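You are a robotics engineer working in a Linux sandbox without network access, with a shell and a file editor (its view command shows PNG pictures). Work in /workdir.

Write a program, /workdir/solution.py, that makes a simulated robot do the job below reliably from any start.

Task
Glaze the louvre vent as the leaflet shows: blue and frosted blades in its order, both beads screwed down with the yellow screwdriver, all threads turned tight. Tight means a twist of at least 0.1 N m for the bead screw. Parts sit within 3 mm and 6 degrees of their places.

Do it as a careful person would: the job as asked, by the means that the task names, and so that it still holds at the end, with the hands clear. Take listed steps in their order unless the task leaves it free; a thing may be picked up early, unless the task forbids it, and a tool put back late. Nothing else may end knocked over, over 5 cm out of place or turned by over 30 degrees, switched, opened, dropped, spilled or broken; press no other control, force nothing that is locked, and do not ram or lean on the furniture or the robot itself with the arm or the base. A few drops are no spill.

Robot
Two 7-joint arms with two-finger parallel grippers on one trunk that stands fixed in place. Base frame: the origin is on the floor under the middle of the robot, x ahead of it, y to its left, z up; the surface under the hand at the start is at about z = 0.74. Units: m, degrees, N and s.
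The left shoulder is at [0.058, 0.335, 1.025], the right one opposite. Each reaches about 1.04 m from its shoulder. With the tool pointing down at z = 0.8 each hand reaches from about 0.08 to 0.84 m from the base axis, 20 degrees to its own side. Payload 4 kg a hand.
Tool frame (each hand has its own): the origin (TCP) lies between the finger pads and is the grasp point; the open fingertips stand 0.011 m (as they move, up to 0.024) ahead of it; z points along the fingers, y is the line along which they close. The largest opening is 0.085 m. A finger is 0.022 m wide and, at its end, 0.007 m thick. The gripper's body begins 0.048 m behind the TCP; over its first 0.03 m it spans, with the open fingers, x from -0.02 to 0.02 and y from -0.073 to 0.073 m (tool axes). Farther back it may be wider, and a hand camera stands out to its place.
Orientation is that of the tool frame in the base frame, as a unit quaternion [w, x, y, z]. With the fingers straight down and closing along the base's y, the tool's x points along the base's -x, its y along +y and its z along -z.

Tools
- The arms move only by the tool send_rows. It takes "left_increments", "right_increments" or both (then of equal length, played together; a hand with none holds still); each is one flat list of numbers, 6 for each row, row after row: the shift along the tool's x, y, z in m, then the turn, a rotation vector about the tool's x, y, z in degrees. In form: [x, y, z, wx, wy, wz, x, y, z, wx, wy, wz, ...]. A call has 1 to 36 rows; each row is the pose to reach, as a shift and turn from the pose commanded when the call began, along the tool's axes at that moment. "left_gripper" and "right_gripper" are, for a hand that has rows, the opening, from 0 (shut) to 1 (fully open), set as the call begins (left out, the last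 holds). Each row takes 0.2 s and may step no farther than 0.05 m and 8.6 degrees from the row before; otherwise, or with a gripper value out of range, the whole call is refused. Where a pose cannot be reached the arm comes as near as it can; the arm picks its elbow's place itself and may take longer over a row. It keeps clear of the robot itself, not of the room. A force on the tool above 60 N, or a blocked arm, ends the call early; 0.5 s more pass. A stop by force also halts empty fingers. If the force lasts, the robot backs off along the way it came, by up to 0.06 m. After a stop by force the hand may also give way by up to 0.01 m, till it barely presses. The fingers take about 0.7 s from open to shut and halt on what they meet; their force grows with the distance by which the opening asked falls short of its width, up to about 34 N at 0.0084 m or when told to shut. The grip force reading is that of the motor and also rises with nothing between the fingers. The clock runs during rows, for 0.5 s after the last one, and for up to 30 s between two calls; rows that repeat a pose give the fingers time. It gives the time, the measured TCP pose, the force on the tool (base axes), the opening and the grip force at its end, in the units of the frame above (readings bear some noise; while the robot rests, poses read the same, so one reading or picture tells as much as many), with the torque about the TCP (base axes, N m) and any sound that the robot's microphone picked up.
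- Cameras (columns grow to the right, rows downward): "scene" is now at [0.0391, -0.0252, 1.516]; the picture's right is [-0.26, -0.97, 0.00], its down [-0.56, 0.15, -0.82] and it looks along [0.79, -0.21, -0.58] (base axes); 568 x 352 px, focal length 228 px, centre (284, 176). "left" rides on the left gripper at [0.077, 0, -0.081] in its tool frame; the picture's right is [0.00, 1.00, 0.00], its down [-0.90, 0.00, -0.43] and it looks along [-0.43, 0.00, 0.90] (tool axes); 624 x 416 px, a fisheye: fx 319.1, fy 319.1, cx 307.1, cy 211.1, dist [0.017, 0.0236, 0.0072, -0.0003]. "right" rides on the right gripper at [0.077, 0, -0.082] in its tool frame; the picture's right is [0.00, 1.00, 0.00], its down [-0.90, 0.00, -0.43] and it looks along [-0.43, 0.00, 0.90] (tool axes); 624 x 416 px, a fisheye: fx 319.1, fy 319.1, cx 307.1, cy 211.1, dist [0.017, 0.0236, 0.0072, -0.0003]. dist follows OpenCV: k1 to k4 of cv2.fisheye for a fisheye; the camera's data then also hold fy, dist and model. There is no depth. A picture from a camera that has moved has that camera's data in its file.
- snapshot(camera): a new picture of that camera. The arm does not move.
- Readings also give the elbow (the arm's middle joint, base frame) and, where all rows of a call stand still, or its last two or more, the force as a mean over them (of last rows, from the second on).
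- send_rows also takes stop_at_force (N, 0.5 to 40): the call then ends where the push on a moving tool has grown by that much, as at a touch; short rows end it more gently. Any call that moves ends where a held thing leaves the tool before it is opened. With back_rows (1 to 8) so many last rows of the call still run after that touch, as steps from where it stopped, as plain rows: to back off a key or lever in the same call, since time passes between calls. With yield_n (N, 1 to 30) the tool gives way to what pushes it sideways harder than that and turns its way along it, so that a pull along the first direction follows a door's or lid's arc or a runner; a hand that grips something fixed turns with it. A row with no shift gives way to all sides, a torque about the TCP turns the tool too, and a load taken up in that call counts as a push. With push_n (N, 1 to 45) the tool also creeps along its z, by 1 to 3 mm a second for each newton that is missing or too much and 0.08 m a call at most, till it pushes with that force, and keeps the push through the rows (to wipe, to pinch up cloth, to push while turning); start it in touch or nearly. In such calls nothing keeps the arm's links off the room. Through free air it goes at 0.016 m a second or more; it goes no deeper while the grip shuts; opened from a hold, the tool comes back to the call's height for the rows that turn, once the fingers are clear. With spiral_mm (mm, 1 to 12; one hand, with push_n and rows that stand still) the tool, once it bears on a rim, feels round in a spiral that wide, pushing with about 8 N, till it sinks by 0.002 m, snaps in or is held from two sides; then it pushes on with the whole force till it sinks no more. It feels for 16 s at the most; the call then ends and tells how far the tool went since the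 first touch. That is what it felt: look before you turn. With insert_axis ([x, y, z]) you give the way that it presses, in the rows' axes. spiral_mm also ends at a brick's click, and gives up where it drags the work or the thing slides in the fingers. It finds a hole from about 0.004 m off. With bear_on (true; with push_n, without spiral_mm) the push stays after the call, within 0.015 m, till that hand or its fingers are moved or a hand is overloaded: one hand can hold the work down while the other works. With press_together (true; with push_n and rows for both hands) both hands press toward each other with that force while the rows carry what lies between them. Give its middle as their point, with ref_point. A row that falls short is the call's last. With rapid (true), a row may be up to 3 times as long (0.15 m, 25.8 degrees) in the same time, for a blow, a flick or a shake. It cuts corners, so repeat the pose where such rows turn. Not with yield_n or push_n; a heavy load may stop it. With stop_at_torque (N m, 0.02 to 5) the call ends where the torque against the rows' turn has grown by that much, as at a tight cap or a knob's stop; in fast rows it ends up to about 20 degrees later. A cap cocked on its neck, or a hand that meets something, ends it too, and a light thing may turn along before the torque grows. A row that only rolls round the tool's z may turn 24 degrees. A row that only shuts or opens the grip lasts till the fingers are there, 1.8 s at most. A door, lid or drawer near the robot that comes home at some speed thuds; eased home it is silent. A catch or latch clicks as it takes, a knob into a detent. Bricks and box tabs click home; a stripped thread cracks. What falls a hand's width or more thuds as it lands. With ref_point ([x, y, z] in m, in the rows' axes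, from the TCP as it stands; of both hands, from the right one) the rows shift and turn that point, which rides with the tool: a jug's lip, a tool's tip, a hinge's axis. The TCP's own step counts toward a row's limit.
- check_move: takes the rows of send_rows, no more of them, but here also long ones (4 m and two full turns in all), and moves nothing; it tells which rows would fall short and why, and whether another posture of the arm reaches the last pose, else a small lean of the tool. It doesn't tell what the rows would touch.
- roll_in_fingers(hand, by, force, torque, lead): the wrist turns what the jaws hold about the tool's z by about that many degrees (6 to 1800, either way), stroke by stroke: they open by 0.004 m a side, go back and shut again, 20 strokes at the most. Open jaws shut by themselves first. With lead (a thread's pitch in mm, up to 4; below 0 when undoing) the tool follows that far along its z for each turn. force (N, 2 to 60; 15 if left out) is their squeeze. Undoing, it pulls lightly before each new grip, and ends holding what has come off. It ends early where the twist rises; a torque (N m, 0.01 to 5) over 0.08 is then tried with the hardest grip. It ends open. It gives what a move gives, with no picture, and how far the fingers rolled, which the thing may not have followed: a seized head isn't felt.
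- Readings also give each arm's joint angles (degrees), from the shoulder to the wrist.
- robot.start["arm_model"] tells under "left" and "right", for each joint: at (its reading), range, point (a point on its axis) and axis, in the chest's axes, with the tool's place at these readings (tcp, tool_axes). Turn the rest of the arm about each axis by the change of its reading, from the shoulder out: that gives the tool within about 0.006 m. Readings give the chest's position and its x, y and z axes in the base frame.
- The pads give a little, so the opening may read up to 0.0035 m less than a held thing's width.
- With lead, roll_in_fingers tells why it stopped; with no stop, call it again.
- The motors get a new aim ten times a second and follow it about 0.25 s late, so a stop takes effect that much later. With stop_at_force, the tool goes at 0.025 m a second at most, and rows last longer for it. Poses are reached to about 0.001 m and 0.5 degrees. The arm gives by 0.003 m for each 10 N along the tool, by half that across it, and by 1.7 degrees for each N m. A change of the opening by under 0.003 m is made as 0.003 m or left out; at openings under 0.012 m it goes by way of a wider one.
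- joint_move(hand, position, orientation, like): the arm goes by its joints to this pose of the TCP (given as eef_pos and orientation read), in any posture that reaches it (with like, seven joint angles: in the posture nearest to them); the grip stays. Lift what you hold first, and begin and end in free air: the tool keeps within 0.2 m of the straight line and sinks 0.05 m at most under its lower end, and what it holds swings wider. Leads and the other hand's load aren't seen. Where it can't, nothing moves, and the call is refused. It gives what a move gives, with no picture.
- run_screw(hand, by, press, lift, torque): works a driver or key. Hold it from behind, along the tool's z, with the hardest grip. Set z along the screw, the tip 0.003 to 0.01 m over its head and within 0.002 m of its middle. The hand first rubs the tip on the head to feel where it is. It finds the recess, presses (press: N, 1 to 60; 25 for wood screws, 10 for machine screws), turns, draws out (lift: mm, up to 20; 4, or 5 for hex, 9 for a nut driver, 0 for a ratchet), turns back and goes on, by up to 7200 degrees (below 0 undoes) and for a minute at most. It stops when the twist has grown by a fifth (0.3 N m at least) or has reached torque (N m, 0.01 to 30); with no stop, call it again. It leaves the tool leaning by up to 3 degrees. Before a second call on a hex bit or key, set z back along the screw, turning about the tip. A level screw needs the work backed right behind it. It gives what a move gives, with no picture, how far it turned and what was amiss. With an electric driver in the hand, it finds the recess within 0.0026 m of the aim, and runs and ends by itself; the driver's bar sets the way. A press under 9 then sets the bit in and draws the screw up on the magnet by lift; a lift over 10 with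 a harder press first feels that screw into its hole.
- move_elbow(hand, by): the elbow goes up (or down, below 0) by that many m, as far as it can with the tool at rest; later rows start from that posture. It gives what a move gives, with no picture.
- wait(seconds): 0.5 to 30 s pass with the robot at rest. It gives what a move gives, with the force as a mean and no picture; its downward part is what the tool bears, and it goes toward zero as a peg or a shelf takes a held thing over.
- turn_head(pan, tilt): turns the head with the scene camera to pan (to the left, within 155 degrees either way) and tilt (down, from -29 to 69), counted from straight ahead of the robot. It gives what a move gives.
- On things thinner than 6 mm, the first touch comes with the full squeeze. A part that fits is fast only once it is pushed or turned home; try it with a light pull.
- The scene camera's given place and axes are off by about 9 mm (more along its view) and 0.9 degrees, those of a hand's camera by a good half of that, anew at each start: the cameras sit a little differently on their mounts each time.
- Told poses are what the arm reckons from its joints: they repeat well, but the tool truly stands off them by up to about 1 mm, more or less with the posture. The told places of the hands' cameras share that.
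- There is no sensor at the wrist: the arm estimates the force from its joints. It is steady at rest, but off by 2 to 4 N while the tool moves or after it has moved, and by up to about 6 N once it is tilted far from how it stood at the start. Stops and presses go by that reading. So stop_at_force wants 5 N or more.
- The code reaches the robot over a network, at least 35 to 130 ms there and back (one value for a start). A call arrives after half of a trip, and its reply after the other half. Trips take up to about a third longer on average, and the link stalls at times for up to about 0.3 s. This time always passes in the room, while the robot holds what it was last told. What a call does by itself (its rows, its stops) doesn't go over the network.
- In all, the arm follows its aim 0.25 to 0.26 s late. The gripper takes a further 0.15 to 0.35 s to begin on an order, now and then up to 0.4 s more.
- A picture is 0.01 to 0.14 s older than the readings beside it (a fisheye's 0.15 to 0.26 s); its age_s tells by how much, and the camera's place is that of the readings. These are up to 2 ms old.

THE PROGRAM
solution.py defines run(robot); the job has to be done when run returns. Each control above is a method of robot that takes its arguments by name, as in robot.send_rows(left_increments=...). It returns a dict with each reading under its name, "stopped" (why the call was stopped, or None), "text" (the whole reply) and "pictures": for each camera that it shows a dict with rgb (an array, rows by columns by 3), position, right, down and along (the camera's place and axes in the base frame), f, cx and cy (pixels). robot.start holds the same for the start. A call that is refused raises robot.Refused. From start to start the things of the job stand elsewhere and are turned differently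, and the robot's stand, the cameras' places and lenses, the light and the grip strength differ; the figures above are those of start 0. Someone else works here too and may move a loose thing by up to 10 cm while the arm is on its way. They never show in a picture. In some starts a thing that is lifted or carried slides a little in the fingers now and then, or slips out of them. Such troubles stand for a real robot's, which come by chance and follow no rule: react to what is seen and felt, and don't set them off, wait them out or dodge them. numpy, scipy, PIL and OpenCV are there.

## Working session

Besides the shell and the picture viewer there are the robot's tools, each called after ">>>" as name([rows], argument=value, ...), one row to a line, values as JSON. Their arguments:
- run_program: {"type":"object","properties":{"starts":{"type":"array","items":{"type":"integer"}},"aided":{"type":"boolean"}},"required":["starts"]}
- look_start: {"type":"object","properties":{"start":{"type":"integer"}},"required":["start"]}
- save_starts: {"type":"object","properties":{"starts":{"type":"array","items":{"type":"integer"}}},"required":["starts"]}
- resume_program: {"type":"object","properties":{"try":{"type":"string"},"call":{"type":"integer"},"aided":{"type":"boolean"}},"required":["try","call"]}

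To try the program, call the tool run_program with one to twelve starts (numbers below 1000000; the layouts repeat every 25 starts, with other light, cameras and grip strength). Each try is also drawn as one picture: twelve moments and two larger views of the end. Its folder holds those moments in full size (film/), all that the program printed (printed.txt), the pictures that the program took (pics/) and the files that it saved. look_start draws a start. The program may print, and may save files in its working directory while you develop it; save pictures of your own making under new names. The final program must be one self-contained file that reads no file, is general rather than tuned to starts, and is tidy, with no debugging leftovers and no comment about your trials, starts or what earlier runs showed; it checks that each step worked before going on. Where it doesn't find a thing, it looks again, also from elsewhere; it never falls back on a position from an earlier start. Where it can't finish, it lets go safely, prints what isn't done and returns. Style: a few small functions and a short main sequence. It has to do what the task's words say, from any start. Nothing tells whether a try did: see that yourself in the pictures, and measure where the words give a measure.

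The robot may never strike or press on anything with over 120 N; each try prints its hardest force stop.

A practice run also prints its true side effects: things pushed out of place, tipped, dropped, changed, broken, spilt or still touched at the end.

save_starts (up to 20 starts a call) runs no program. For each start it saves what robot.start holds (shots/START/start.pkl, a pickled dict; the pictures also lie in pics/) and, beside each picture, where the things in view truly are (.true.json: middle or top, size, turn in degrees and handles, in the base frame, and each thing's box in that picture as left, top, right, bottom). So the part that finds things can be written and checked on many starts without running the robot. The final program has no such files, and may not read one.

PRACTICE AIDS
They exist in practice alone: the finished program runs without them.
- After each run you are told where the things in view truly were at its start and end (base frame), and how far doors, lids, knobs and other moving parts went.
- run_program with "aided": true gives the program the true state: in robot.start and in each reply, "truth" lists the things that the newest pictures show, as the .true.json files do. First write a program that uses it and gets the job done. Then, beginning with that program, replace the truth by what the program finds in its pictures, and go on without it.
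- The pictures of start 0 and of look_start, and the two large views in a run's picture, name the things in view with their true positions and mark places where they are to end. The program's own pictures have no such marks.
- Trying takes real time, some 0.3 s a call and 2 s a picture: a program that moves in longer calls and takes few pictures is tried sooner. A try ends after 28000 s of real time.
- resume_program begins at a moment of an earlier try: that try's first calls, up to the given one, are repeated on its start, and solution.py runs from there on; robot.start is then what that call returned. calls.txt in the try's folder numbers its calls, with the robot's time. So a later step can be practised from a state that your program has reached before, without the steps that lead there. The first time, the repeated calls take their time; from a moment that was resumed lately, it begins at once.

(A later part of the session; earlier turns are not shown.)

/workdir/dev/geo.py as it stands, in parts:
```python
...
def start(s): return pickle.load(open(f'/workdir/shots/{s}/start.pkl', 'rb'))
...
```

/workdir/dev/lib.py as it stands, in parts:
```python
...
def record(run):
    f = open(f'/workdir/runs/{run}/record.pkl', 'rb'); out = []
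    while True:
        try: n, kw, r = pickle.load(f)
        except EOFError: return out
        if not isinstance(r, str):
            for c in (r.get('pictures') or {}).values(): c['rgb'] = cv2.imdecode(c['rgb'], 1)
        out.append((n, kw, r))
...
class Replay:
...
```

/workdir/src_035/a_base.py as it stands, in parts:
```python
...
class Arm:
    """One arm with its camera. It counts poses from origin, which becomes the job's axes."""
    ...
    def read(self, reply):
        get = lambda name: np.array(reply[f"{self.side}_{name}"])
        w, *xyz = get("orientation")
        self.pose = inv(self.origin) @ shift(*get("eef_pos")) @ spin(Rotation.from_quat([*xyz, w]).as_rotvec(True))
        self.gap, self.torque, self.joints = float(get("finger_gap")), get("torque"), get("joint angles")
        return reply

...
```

```bash
cd /workdir && sed -n '338,397p' runs/036_start131/notes.txt | cut -c1-150; python - <<'EOF'
exec(open('/workdir/dev/lib.py').read())
for run in ('036_start143','036_start146','036_start134'):
  rec=record(run)
  for i in list(range(0,36)):
    n,kw,r=rec[i]
    if isinstance(r,str) or n=='snapshot' or (2<i<20): continue
    print(i,n[:6],round(r['time']),r['left_eef_pos'],r['left_elbow'],r.get('left_joint angles'), np.round(kw.get('like',[])) if kw.get('hand')=='left' else '')
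EOF
```

```text
[952|617] see -46 0.8908 [-0.6  5.2] [-0.2  0. ] [-138.1   -6.4   34.3  -80.9   -0.4   17.7   -0.2   -0.1    0.1] [0.  1.8 4.9]
[955|619] EXTRA [('right hand out of reach, approached as far as the arm can', 'row 1')]
[955|619] elbow [ 19.9  41.2   0.4 124.8   1.1 -66.2   1.8]
[957|621] see 46 0.794 [-0.6  5.2] [0.4 0.8] [-138.1   -6.4   34.4  -80.9   -0.4   17.7   -0.2   -0.1    0.1] [ 0.9 -0.4  3.7]
[960|622]   twist 0.1747 0.22 0.2201 [ 0.3 -0.5 -3. ] 0.0292
[961|623]   twist 0.5789 0.95 0.3534 [-0.2 -0.9 -3.1] 0.0292
[963|624]   twist 0.6971 1.25 0.2451 [-1.3 -1.  -3.1] 0.0292
[964|625] stroke None [0.1677 0.4836 0.6558]
[964|626] see -46 0.8797 [-0.4  5. ] [-0.8  0.6] [-137.9   -6.7   34.2  -80.9   -0.4   17.7   -0.2   -0.     0.1] [-0.1 -0.5  3.6]
[967|628] EXTRA [('right hand out of reach, approached as far as the arm can', 'row 1')]
[967|628] elbow [ 18.9  41.4  -0.7 124.8   1.2 -66.4   3. ]
[969|630] see 46 0.6947 [-0.6  5. ] [0.6 1.2] [-137.7   -6.9   34.8  -80.9   -0.4   17.6   -0.2   -0.1    0.1] [-0.6  0.   3.7]
[972|631]   twist 0.2049 0.33 0.1356 [ 0.8 -0.5 -3.1] 0.0292
[973|632]   twist 0.4565 0.94 -0.0459 [ 0.5 -0.7 -3.2] 0.0292
[975|633]   twist 0.6071 1.31 -0.1627 [-1.  -0.9 -3.1] 0.0288
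[976|634] stroke None [0.1789 0.4755 0.6412]
[976|635] see -46 0.8935 [-0.4  4.8] [-0.8  0. ] [-137.4   -7.3   34.4  -81.    -0.4   17.6   -0.2   -0.     0.1] [ 0.5 -0.6  4.8]
[979|637] EXTRA [('right hand out of reach, approached as far as the arm can', 'row 1')]
[979|637] elbow [ 20.   41.2   0.1 124.7   0.3 -66.    3.1]
[982|639] see 46 0.7224 [-0.4  4.8] [1.4 0.4] [-137.3   -7.6   35.   -81.    -0.4   17.6   -0.2   -0.     0.1] [0.7 0.3 4.1]
[984|640]   twist 0.1762 0.32 0.0552 [ 0.1  0.2 -3.3] 0.0288
[986|641]   twist 0.4426 0.87 0.026 [-0.1 -0.2 -3.5] 0.0288
[987|642]   twist 0.5955 1.06 0.2228 [-1.6 -0.  -3.6] 0.0288
[988|643] stroke None [0.1781 0.4656 0.6275]
[988|644] see -46 0.8777 [-0.4  4.6] [-1.2  0.8] [-137.1   -8.6   34.5  -80.9   -0.4   17.5   -0.2   -0.     0.1] [-0.3  0.4  3.7]
[992|646] EXTRA [('right hand out of reach, approached as far as the arm can', 'row 1')]
[992|646] elbow [ 19.2  41.2  -0.9 124.7   0.2 -65.5   4. ]
[994|648] see 46 0.7894 [-0.6  4.6] [0.  0.6] [-136.8   -8.8   35.5  -80.9   -0.3   17.5   -0.1   -0.1    0.1] [-0.1 -0.5  4. ]
[996|649]   twist 0.1104 0.17 0.0863 [ 1.4 -0.1 -3.7] 0.0288
[998|650]   twist 0.4308 0.98 -0.2011 [ 0.5 -0.8 -3.7] 0.0288
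[999|651]   twist 0.5566 1.22 -0.1815 [-1.3 -0.6 -3.6] 0.0288
[1000|652] stroke None [0.1578 0.4552 0.6062]
[1000|653] see -46 0.8936 [-0.4  4.4] [-1.2  1. ] [-136.7   -8.8   35.4  -81.    -0.3   17.5   -0.1   -0.     0.1] [0.2 0.4 4.2]
[1004|655] EXTRA [('right hand out of reach, approached as far as the arm can', 'row 1')]
[1004|655] elbow [ 20.1  40.9  -0.1 124.6  -0.2 -64.9   3.9]
[1006|657] see 46 0.8222 [-0.6  4.6] [0.8 0.8] [-136.3   -9.    36.4  -81.    -0.3   17.4   -0.1   -0.1    0.1] [ 0.8 -0.   3.8]
[1008|658]   twist 0.0593 0.07 0.0825 [ 0.2 -0.2 -3.7] 0.0288
[1010|659]   twist 0.4487 0.93 -0.0554 [-0.4 -0.4 -3.6] 0.0288
[1012|660]   twist 0.464 1.05 -0.2076 [-2.3  0.1 -3.6] 0.0288
[1013|661] stroke None [0.1282 0.4532 0.5635]
[1013|662] see -46 0.8915 [-0.4  4.4] [-2.2  1. ] [-136.1   -9.6   36.   -81.    -0.3   17.4   -0.1   -0.1    0.1] [-0.4 -1.3  3.6]
[1016|664] EXTRA [('right hand out of reach, approached as far as the arm can', 'row 1')]
[1016|664] elbow [ 18.9  40.3  -1.4 124.5   0.  -63.4   5.3]
[1018|666] see 46 0.7813 [-0.6  4.6] [1.2 0.8] [-135.6  -10.1   37.8  -81.    -0.3   17.4   -0.1   -0.1    0.1] [ 0.8 -0.5  3.5]
[1020|667]   twist 0.0576 0.06 0.0938 [ 0.2  0.4 -3.7] 0.0288
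[1022|668]   twist 0.4106 0.79 0.0532 [-0.7  0.3 -3.6] 0.0288
[1024|669]   twist 0.5466 1.18 -0.1476 [-1.9  0.9 -3.8] 0.0288
[1025|670] stroke None [0.107  0.4405 0.5585]
[1025|671] see -46 0.8737 [-0.4  4.4] [-1.6  1. ] [-135.4  -11.    37.2  -81.    -0.3   17.3   -0.1   -0.1    0.1] [-0.5  0.5  4.2]
[1028|673] EXTRA [('right hand out of reach, approached as far as the arm can', 'row 1')]
[1028|673] elbow [ 19.5  40.5  -0.7 124.6   0.2 -63.7   5.3]
[1030|675] see 46 0.8198 [-0.4  4.4] [-0.4  1. ] [-134.9  -11.3   38.6  -81.    -0.3   17.3   -0.1   -0.1    0.2] [0.3 0.1 4.3]
[1033|676]   twist 0.1758 0.14 0.3597 [ 0.2  0.2 -3.7] 0.0288
[1034|677]   twist 0.4664 0.73 0.3447 [-0.5  0.2 -3.9] 0.0288
[1036|678]   twist 0.7052 1.32 0.1537 [-2.   0.9 -3.7] 0.0288
[1037|679] stroke None [0.1277 0.4482 0.6025]
[1037|680] see -46 0.8891 [-0.6  4. ] [-1.8  1.6] [-134.8  -11.    38.5  -81.1   -0.3   17.2   -0.    -0.1    0.1] [-1.6 -0.1  3.9]
[1040|682] EXTRA [('right hand out of reach, approached as far as the arm can', 'row 1')]
[1040|682] elbow [ 20.   39.8   0.4 124.3   0.8 -61.8   4. ]
[1043|684] GAP 0.0283
0 start 0 [0.4566, 0.2955, 1.0787] [0.188, 0.4601, 1.4039] [-42.2, 26.5, -72.9, 85.4, 25.3, 86.6, 149.6] 
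1 joint_ 8 [0.5602, 0.1999, 1.0401] [0.1112, 0.184, 1.416] [74.3, 20.7, 72.2, 104.3, -23.8, 40.6, 6.0] [ 73.  25.  73. 102. -30.  42.   9.]
2 joint_ 19 [0.5603, 0.2, 1.04] [0.1112, 0.184, 1.416] [74.2, 20.7, 72.1, 104.3, -23.8, 40.6, 6.0] 
20 joint_ 58 [0.6856, 0.3007, 0.9791] [0.2959, 0.2198, 1.3549] [26.6, 37.7, 42.9, 76.6, -31.4, 58.0, 18.6] 
21 send_r 60 [0.6739, 0.0392, 0.9639] [0.2309, 0.144, 1.361] [48.9, 36.4, 37.0, 88.6, -41.9, 29.9, 2.4] 
23 send_r 64 [0.6572, 0.0711, 0.9064] [0.39, 0.4771, 1.2411] [-22.6, 59.9, -65.4, 113.9, -36.5, -37.3, 11.9] 
25 send_r 67 [0.7204, 0.0996, 0.9308] [0.3801, 0.433, 1.2789] [-16.6, 53.5, -42.0, 73.2, -7.1, 38.2, 51.0] 
27 send_r 69 [0.6754, 0.0603, 0.9028] [0.329, 0.319, 1.348] [3.7, 40.2, -23.3, 106.0, -11.2, -12.6, 48.4] 
29 send_r 72 [0.6101, 0.0277, 0.8944] [0.3601, 0.2181, 1.2979] [21.5, 49.9, -30.8, 120.4, -41.4, -69.0, 18.0] 
31 send_r 87 [0.6894, 0.2997, 0.9793] [0.3401, 0.4833, 1.3003] [-27.0, 50.0, -66.8, 72.7, -124.2, -69.9, 142.5] 
32 joint_ 92 [0.7551, 0.24, 1.0126] [0.3192, 0.579, 1.2439] [-42.3, 59.4, -80.1, 90.4, -101.9, -31.0, 115.7] [ 27.  41.  44.  73. -34.  60.  19.]
33 joint_ 100 [0.5604, 0.1996, 1.0403] [0.11, 0.182, 1.4162] [74.8, 20.9, 73.0, 104.5, -24.7, 40.6, 6.5] [ 73.  25.  73. 102. -30.  42.   9.]
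34 joint_ 103 [0.5603, 0.1996, 1.0404] [0.11, 0.182, 1.4162] [74.8, 20.9, 73.1, 104.5, -24.7, 40.6, 6.5] 
35 send_r 104 [0.5599, 0.2003, 1.0398] [0.11, 0.1832, 1.4162] [74.8, 20.8, 73.1, 104.7, -24.7, 40.4, 6.6] 
0 start 0 [0.4252, 0.1753, 1.0666] [0.169, 0.3499, 1.431] [-6.7, 15.8, -39.0, 88.0, 10.0, 79.7, 146.9] 
1 joint_ 8 [0.5604, 0.2003, 1.0399] [0.111, 0.187, 1.4168] [74.3, 20.3, 72.2, 104.9, -24.2, 39.8, 6.3] [ 74.  25.  73. 103. -29.  42.   9.]
2 joint_ 19 [0.5604, 0.2003, 1.0399] [0.111, 0.187, 1.4168] [74.3, 20.3, 72.1, 104.9, -24.1, 39.8, 6.3] 
20 joint_ 57 [0.6878, 0.255, 0.9791] [0.293, 0.2019, 1.3511] [30.3, 38.5, 42.2, 74.7, -30.0, 58.7, 13.6] 
21 send_r 60 [0.6741, -0.0062, 0.9634] [0.2281, 0.1171, 1.3469] [53.3, 39.6, 39.0, 83.8, -39.5, 31.7, -4.5] 
23 send_r 63 [0.6566, 0.0264, 0.9059] [0.3879, 0.4099, 1.2761] [-12.3, 54.1, -55.1, 110.9, -33.1, -33.3, -0.1] 
25 send_r 66 [0.7209, 0.0531, 0.9313] [0.3928, 0.415, 1.267] [-13.1, 55.4, -45.6, 71.6, 0.7, 36.2, 42.5] 
27 send_r 68 [0.6742, 0.0152, 0.9025] [0.3219, 0.266, 1.3481] [14.9, 40.0, -14.3, 102.9, -6.5, -11.0, 37.5] 
29 send_r 71 [0.6091, -0.017, 0.8944] [0.3041, 0.143, 1.3121] [38.6, 47.1, -12.9, 115.2, -46.2, -58.6, 10.7] 
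31 send_r 86 [0.6923, 0.2495, 0.9782] [0.3419, 0.427, 1.3221] [-17.5, 45.8, -54.3, 70.9, -133.4, -65.6, 143.5] 
32 joint_ 95 [0.6908, 0.2512, 0.9789] [0.295, 0.2011, 1.35] [30.2, 38.9, 41.4, 73.8, -29.2, 58.8, 12.2] [ 31.  41.  44.  72. -32.  60.  13.]
33 send_r 97 [0.6899, 0.2496, 0.9711] [0.2861, 0.1989, 1.3551] [31.7, 37.7, 41.3, 78.4, -29.6, 52.9, 13.1] 
35 send_r 99 [0.7465, 0.1964, 0.8945] [0.345, 0.1699, 1.2901] [30.5, 50.4, 37.7, 67.9, -32.8, 51.0, 7.9] 
0 start 0 [0.5079, 0.1918, 1.0388] [0.255, 0.372, 1.396] [-10.0, 28.8, -44.7, 78.3, 20.1, 81.0, 145.9] 
1 joint_ 8 [0.5598, 0.1998, 1.0404] [0.1102, 0.1819, 1.4162] [74.9, 20.9, 73.3, 104.6, -24.9, 40.7, 6.7] [ 73.  25.  73. 103. -29.  42.   9.]
2 joint_ 19 [0.5599, 0.1998, 1.0403] [0.1102, 0.1819, 1.4162] [74.9, 20.9, 73.2, 104.5, -24.9, 40.7, 6.8] 
20 joint_ 58 [0.6859, 0.2483, 0.979] [0.29, 0.1981, 1.352] [31.5, 38.4, 42.4, 75.1, -29.6, 58.3, 12.1] 
21 send_r 60 [0.6752, -0.0123, 0.9633] [0.2281, 0.1129, 1.3438] [53.6, 40.1, 39.1, 82.6, -38.4, 32.4, -6.5] 
23 send_r 64 [0.6562, 0.0188, 0.9059] [0.3948, 0.4068, 1.267] [-11.6, 55.6, -57.5, 110.4, -36.5, -36.5, 3.2] 
25 send_r 67 [0.7208, 0.0469, 0.9315] [0.3921, 0.4059, 1.2721] [-11.7, 54.7, -43.3, 71.6, -2.7, 35.9, 44.4] 
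27 send_r 70 [0.675, 0.008, 0.9031] [0.3161, 0.2501, 1.3489] [18.5, 39.8, -10.5, 102.4, -4.2, -11.0, 32.5] 
29 send_r 72 [0.6099, -0.0243, 0.894] [0.2959, 0.135, 1.3141] [40.7, 46.8, -11.2, 113.5, -48.7, -56.3, 11.7] 
31 send_r 86 [0.6881, 0.248, 0.9791] [0.338, 0.4268, 1.3258] [-17.6, 45.0, -54.0, 72.2, -133.7, -64.7, 142.9] 
32 joint_ 95 [0.6897, 0.2495, 0.9788] [0.293, 0.2032, 1.352] [30.1, 38.4, 40.6, 74.3, -28.6, 58.2, 12.0] [ 32.  41.  44.  73. -32.  60.  13.]
33 send_r 96 [0.6876, 0.2494, 0.9709] [0.2849, 0.1999, 1.3561] [31.6, 37.5, 40.7, 78.5, -28.8, 53.0, 12.2] 
35 send_r 98 [0.7437, 0.195, 0.8952] [0.3428, 0.166, 1.29] [31.3, 50.3, 39.1, 68.5, -34.4, 51.4, 9.0] 
```

```bash
cd /workdir && grep -l "leant\|blocked\|hardest" runs/0[23]*/notes.txt; grep -h "EXTRA" runs/02[789]*/notes.txt runs/03[46]*/notes.txt | grep -v "hardest press" | sed 's/^[^ ]* //; s/[-0-9.]\+/N/g' | cut -c1-170 | sort | uniq -c | sort -rn | head -20; cat > dev/jm.py <<'EOF'
import pickle,glob,sys,re,numpy as np,collections
np.set_printoptions(precision=2,suppress=True,linewidth=200)
side=sys.argv[1]
for d in sorted(sum([glob.glob(f'/workdir/runs/{p}*') for p in sys.argv[2:]],[])):
    f=open(d+'/record.pkl','rb'); rec=[]
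    try:
        while True: rec.append(pickle.load(f))
    except EOFError: pass
    prev=rec[0][2]; out=[]; ymax=(0,0)
    for i,(n,kw,r) in enumerate(rec):
        if isinstance(r,str) or n=='snapshot': continue
        if i>1: ymax=max(ymax,(r['left_elbow'][1],i))
        if n=='joint_move' and kw['hand']==side and i>2:
            a,b=np.array(prev[side+'_joint angles']),np.array(r[side+'_joint angles'])
            if np.abs(a-b).max()>60: out.append(f"{i}:{r['time']-prev['time']:.0f}s{np.round(a[[0,2,4,5]]).astype(int).tolist()}")
        prev=r
    print(d[-8:], ymax, ' '.join(out).replace(', ',','))
EOF
python dev/jm.py left 036 034
```

```text
runs/036_start143/notes.txt
    354 EXTRA [('left hand out of reach, approached as far as the arm can', 'row N')]
    148 EXTRA [('right hand out of reach, approached as far as the arm can', 'row N')]
     21 EXTRA [('right hand out of reach, approached as far as the arm can', 'row N (row N: joint N at its end (N is at the shoulder); short by N m and N degrees)')]
     10 EXTRA [('heard', 'thud')]
      1 EXTRA [('left hand out of reach, approached as far as the arm can', 'row N (row N: the arm would meet the other arm; short by N m and N degrees)')]
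start102 (0.4358, 162) 32:9s[-21,-41,-149,-54]
start105 (0.4549, 27) 
start108 (0.4651, 161) 
start110 (0.4299, 31) 32:11s[-18,-54,-134,-64] 505:4s[8,11,-99,61]
start112 (0.4041, 25) 
start114 (0.519, 790) 32:9s[-17,-52,-135,-64]
start115 (0.381, 162) 
start117 (0.4662, 162) 
start119 (0.43, 31) 32:8s[-21,-53,-138,-58]
start120 (0.4071, 25) 
start123 (0.438, 161) 32:11s[-20,-38,-151,-54] 335:5s[12,5,-116,45]
start124 (0.429, 607) 32:11s[-18,-54,-134,-64]
start126 (0.4671, 162) 
start128 (0.384, 31) 32:9s[-9,-48,-138,-65]
start129 (0.3751, 69) 
start131 (0.38, 25) 686:4s[0,-15,-97,44]
start132 (0.498, 25) 
start134 (0.4268, 31) 32:9s[-18,-54,-134,-65]
start136 (0.4681, 162) 32:13s[-27,-50,-141,-61]
start138 (0.4219, 31) 32:8s[-22,-42,-148,-54]
start141 (0.438, 164) 32:11s[-24,-46,-145,-55]
start143 (0.579, 32) 33:8s[-42,-80,-102,-31] 64:9s[-19,-43,-144,-60]
start146 (0.429, 162) 32:9s[-18,-54,-133,-66]
start147 (0.4631, 162) 
```

```bash
cd /workdir && cat > dev/wall.py <<'EOF'
import pickle,glob,sys,re,numpy as np
np.set_printoptions(precision=2,suppress=True,linewidth=200)
for d in sorted(sum([glob.glob(f'/workdir/runs/{p}*') for p in sys.argv[1:]],[])):
    f=open(d+'/record.pkl','rb'); rec=[]
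    try:
        while True: rec.append(pickle.load(f))
    except EOFError: pass
    m=re.search(r'calibrate right.*\] \[\s*(\S+)\s+(\S+)',open(d+'/notes.txt').read()); by=float(m.group(2))
    ys=[(round(r['left_elbow'][1]-by,3),i) for i,(n,kw,r) in enumerate(rec) if not isinstance(r,str) and n!='snapshot' and i>0]
    y,i=max(ys)
    print(d[-8:], round(by,2), 'start',round(rec[0][2]['left_elbow'][1]-by,2), (y,i), len(rec), rec[i][0], rec[i][2]['left_joint angles'], rec[i][2]['left_eef_pos'])
EOF
python dev/wall.py 036 034 029 028 | awk '{gsub(/[(,]/,"",$5); print $5, $0}' | sort -rn | head -16 | cut -d' ' -f2-
```

```text
start143 -0.0 start 0.46 0.579 32) 459 joint_move [-42.3, 59.4, -80.1, 90.4, -101.9, -31.0, 115.7] [0.7551, 0.24, 1.0126]
start114 -0.05 start 0.53 0.569 790) 807 send_rows [-27.9, 68.3, -52.7, 102.8, -101.5, 20.9, 94.0] [0.6491, 0.0383, 0.8941]
_start76 0.05 start 0.45 0.569 907) 925 send_rows [-45.6, 70.2, -57.5, 111.6, -79.2, 19.2, 81.8] [0.5976, 0.1382, 0.894]
_start96 -0.05 start 0.43 0.552 742) 795 send_rows [-25.6, 65.6, -46.9, 102.8, -100.2, 27.0, 90.2] [0.6481, 0.0402, 0.8942]
start132 -0.05 start 0.41 0.547 25) 475 send_rows [-24.4, 66.2, -77.1, 82.9, 51.5, 39.3, 4.7] [0.6727, 0.0514, 0.9318]
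_start50 -0.05 start 0.44 0.546 25) 662 send_rows [-24.0, 66.7, -77.9, 84.1, 54.9, 38.8, 0.4] [0.6693, 0.0438, 0.9307]
start129 -0.15 start 0.43 0.525 70) 633 send_rows [-6.0, 62.7, -25.6, 99.5, -109.4, 61.1, 79.8] [0.6297, -0.0467, 0.9477]
_start54 -0.15 start 0.49 0.525 70) 615 send_rows [-6.1, 63.0, -25.9, 99.3, -109.3, 61.2, 80.2] [0.6305, -0.0474, 0.9488]
_start87 -0.1 start 0.42 0.512 25) 620 send_rows [-12.8, 54.3, -53.9, 81.9, 18.0, 27.7, 23.3] [0.6685, 0.0003, 0.9307]
_start94 -0.05 start 0.5 0.51 25) 594 send_rows [-20.6, 55.7, -58.2, 83.4, 19.5, 30.1, 26.7] [0.6741, 0.0547, 0.9311]
start120 -0.1 start 0.44 0.508 25) 677 send_rows [-11.9, 54.1, -52.5, 80.8, 16.0, 28.1, 24.7] [0.6735, -0.0004, 0.9312]
_start80 -0.05 start 0.42 0.507 25) 665 send_rows [-20.0, 55.6, -58.3, 83.8, 20.3, 29.8, 25.8] [0.67, 0.0483, 0.9308]
start105 -0.05 start 0.44 0.505 27) 746 send_rows [-20.0, 55.1, -56.5, 82.8, 16.0, 30.3, 29.6] [0.6764, 0.0562, 0.9319]
start112 -0.1 start 0.42 0.504 25) 673 send_rows [-11.3, 54.5, -52.0, 79.7, 15.1, 28.2, 25.9] [0.6787, -0.0037, 0.9311]
_start70 -0.1 start 0.43 0.503 25) 651 send_rows [-11.1, 54.2, -50.9, 79.4, 12.2, 28.6, 28.6] [0.6789, -0.0019, 0.9306]
_start74 -0.05 start 0.46 0.502 634) 682 send_rows [-18.6, 59.7, -34.5, 103.1, -103.1, 37.4, 85.9] [0.6484, 0.0386, 0.8947]
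```

```bash
cd /workdir && cat > dev/slips.py <<'EOF'
import pickle,glob,sys,re,numpy as np
np.set_printoptions(precision=3,suppress=True,linewidth=200)
for d in sorted(sum([glob.glob(f'/workdir/runs/{p}*') for p in sys.argv[1:]],[])):
    t=open(d+'/notes.txt').read()
    xs=re.findall(r'\] see .*?\] \[.*?\] \[\s*(-[\d.]+)',t)
    gaps=re.findall(r'twist .* (0\.0\d+)\n',t)
    if 'left the tool' not in t:
        continue
    f=open(d+'/record.pkl','rb'); rec=[]
    try:
        while True: rec.append(pickle.load(f))
    except EOFError: pass
    m=re.search(r'calibrate right.*\] \[\s*(\S+)\s+(\S+)',t); o=np.array([float(m.group(1)),float(m.group(2)),0.819])
    for m in re.finditer(r'\|(\d+)\] TROUBLE (.*?) stopped.*\((\w+) hand\): the held',t):
        i=int(m.group(1)); s=m.group(3)
        if m.group(2).startswith(('blade')) and s=='left': continue
        j=max(k for k in range(i) if not isinstance(rec[k][2],str) and rec[k][0]!='snapshot')
        print(d[-8:], i, m.group(2)[:24], rec[i][0][:5], np.array(rec[j][2][s+'_eef_pos'])-o, '->', np.array(rec[i][2][s+'_eef_pos'])-o, rec[i][2].get('heard',''))
EOF
python dev/slips.py 027 028 029 034 036; for d in runs/036* runs/034*; do echo -n "${d: -3}:$(grep '\] see ' $d/notes.txt | tail -1 | sed 's/.*\] \[.*\] \[.*\] \[ *\(-1[0-9.]*\) .*/\1/')/$(grep twist $d/notes.txt | awk '{print $NF}' | sed -n '1p;$p' | tr '\n' ',') "; done; echo; grep twist runs/036_start131/notes.txt | awk '{print $NF}' | uniq -c | tr '\n' ' '; python - <<'EOF'
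exec(open('/workdir/dev/lib.py').read())
R=Replay('036_start143'); a=Arm(R,'right'); print(a.links, a.links[:2].sum()); print(R.start['arm_model']['right']['range'])
EOF
```

```text
_start42 195 far bead send_ [-0.088 -0.215 -0.027] -> [-0.088 -0.215  0.082] 
_start42 236 near bead send_ [-0.089 -0.275 -0.028] -> [-0.088 -0.275  0.104] thud
_start50 182 far bead send_ [-0.088 -0.216 -0.027] -> [-0.087 -0.217  0.061] 
_start58 227 near bead send_ [-0.087 -0.275 -0.027] -> [-0.087 -0.275  0.083] 
_start58 505 tightening the far screw send_ [-0.046 -0.353 -0.038] -> [-0.046 -0.353  0.042] 
_start70 205 near bead send_ [-0.087 -0.276 -0.028] -> [-0.088 -0.275  0.05 ] 
_start91 207 near bead send_ [-0.088 -0.276 -0.027] -> [-0.089 -0.275  0.103] thud
_start96 218 near bead send_ [-0.088 -0.274 -0.028] -> [-0.089 -0.274  0.06 ] 
start110 205 near bead send_ [-0.088 -0.275 -0.026] -> [-0.088 -0.275  0.05 ] 
start110 223 near bead send_ [-0.09  -0.277 -0.027] -> [-0.089 -0.277  0.051] 
start114 249 far screw send_ [-0.081 -0.316 -0.027] -> [-0.081 -0.315  0.075] thud
start123 312 tightening the far screw send_ [-0.046 -0.36  -0.038] -> [-0.046 -0.358  0.042] 
start131 304 tightening the far screw send_ [-0.047 -0.36  -0.037] -> [-0.047 -0.36   0.043] 
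start132 308 near screw send_ [-0.185 -0.429  0.25 ] -> [-0.184 -0.429  0.249] thud
start132 444 near screw joint [-0.081 -0.3    0.25 ] -> [-0.132 -0.37   0.246] thud
start138 628 putting the screwdriver  send_ [-0.092 -0.408 -0.038] -> [-0.092 -0.409  0.043] 
start138 645 putting the screwdriver  send_ [-0.104 -0.415 -0.038] -> [-0.104 -0.414  0.042] 
start143 384 tightening the far screw send_ [-0.046 -0.36   0.042] -> [-0.029 -0.301  0.165] 
126:[1031|636] see -19 0.7749 [-1.6  5.6] [-0.4  0.4] [-160.9   -1.7   12.2  -83.2    0.4   17.4    0.3   -0.     0.1] [0.1 0.8 4.4]/0.0336,0.0319, 128:[946|604] see -19 0.8025 [-1.8  4.6] [-0.8  0.6] [-159.6   -2.4   15.4  -81.6    0.    17.1   -0.     0.1   -0.2] [ 0.6 -0.2  4.2]/0.0331,0.032, 129:[921|617] see -50 0.8467 [-0.6  5. ] [-0.4  0. ] [-160.3   -1.1    8.   -80.8    2.    17.2    0.3    0.2   -0.3] [ 0.2 -0.5  3. ]/0.0335,0.032, 131:-1.6/0.0336,0.0288, 132:/ 134:[1028|647] see 12 0.8052 [-0.8  4.4] [-1.  1.] [-150.4   -7.    28.6  -82.9   -0.3   16.6    0.1    0.2   -0.5] [ 0.2 -0.   4.1]/0.0337,0.032, 136:[1012|650] see -19 0.7925 [0.  3.6] [-1.4  1.2] [-155.3   -4.3   17.1  -83.     1.6   16.1    0.5   -0.2    0.4] [ 0.6 -0.5  4.7]/0.0331,0.032, 138:[953|606] see 12 0.8587 [-0.8  4.2] [-0.2  0.2] [-163.    -1.2   11.8  -82.3    0.7   18.6    0.1   -0.     0.1] [1.5 0.1 3.9]/0.0341,0.032, 141:[952|619] see -50 0.8192 [-1.6  3.8] [-0.4  0.6] [-163.1    0.3   15.   -83.1    0.5   17.9    0.3    0.2   -0.3] [1.2 0.8 5. ]/0.0333,0.0321, 143:/ 146:-1./0.0332,0.0319, 147:[1098|705] see 12 0.8138 [-0.4  3.8] [-0.2  0.4] [-166.8    0.1   13.7  -84.1    1.7   18.3    0.5    0.    -0. ] [-0.8 -0.7  4.1]/0.0336,0.0321, 102:[966|611] see 12 0.8752 [-0.6  3.6] [-0.8  2. ] [-143.9  -11.3   32.6  -81.3   -0.5   16.2   -0.1    0.    -0.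 ] [-0.2  0.3  4.4]/0.0317,0.0319, 105:[1089|730] see -50 0.8142 [-0.2  3.2] [-0.6  0.8] [-166.8    1.5   18.9  -82.4    1.    17.6    0.3   -0.3    0.5] [ 0.8 -0.2  3.3]/0.0328,0.0323, 108:[1020|649] see 12 0.6684 [0.4 3.8] [0.2 1. ] [-146.    -5.3   35.9  -83.     0.8   17.1    0.4    0.     0. ] [0.2 0.2 4. ]/0.0333,0.032, 110:[1140|695] see -19 0.8124 [-0.8  3.6] [-1.6  0.4] [-163.    -0.5   16.8  -81.4    0.5   17.4    0.1    0.1   -0.3] [0.5 0.3 5. ]/0.0332,0.0321, 112:[970|657] see 12 0.8821 [0.2 4.2] [-0.8  1.8] [-154.1   -4.3   34.5  -83.     0.5   16.     0.3   -0.1    0.1] [-0.   0.4  4.1]/0.0332,0.0319, 114:[1186|791] see 12 0.7972 [-0.2  3.4] [-0.8  1.2] [-154.    -2.3   34.4  -79.9    0.    17.8   -0.1    0.3   -0.6] [-0.5  0.5  4.5]/0.0336,0.0319, 115:[1048|670] see -19 0.7702 [-1.6  3.8] [ 0.4 -0.6] [-159.7   -1.6   30.6  -82.3    0.7   18.     0.1   -0.3    0.6] [-0.2 -0.4  3.8]/0.0325,0.0318, 117:[1079|713] see 12 0.7014 [-0.6  3.8] [-1.8  1.6] [-171.2   -7.    25.8  -83.8    0.2   18.2    0.2   -0.2    0.4] [-0.7  1.1  4.9]/0.0337,0.0325, 119:[905|572] see 12 0.7729 [-1.   3.8] [-1.   1.4] [-158.4   -2.2   21.4  -82.5    0.1   16.7    0.1    0.1   -0.1] [-0.2  0.5  4.4]/0.0331,0.0319, 120:[1004|661] see -19 0.8222 [-0.2  4. ] [-0.8  0.6] [-156.2   -2.5   21.1  -81.8    0.9   16.7    0.3   -0.1    0.2] [ 1.3 -1.7  4.7]/0.0336,0.0319, 123:/ 124:-1.5/0.0315,0.0319, 
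     21 0.0336       3 0.0328      19 0.0296       2 0.0292       1 0.0296       3 0.0292       6 0.0296       3 0.0292      21 0.0296      20 0.0292      16 0.0288 [0.4208 0.3144 0.3095] 0.735233207573889
[[-175.0, 175.0], [-126.0, 126.0], [-175.0, 175.0], [2.0, 145.0], [-175.0, 175.0], [-117.0, 117.0], [-175.0, 175.0]]
```

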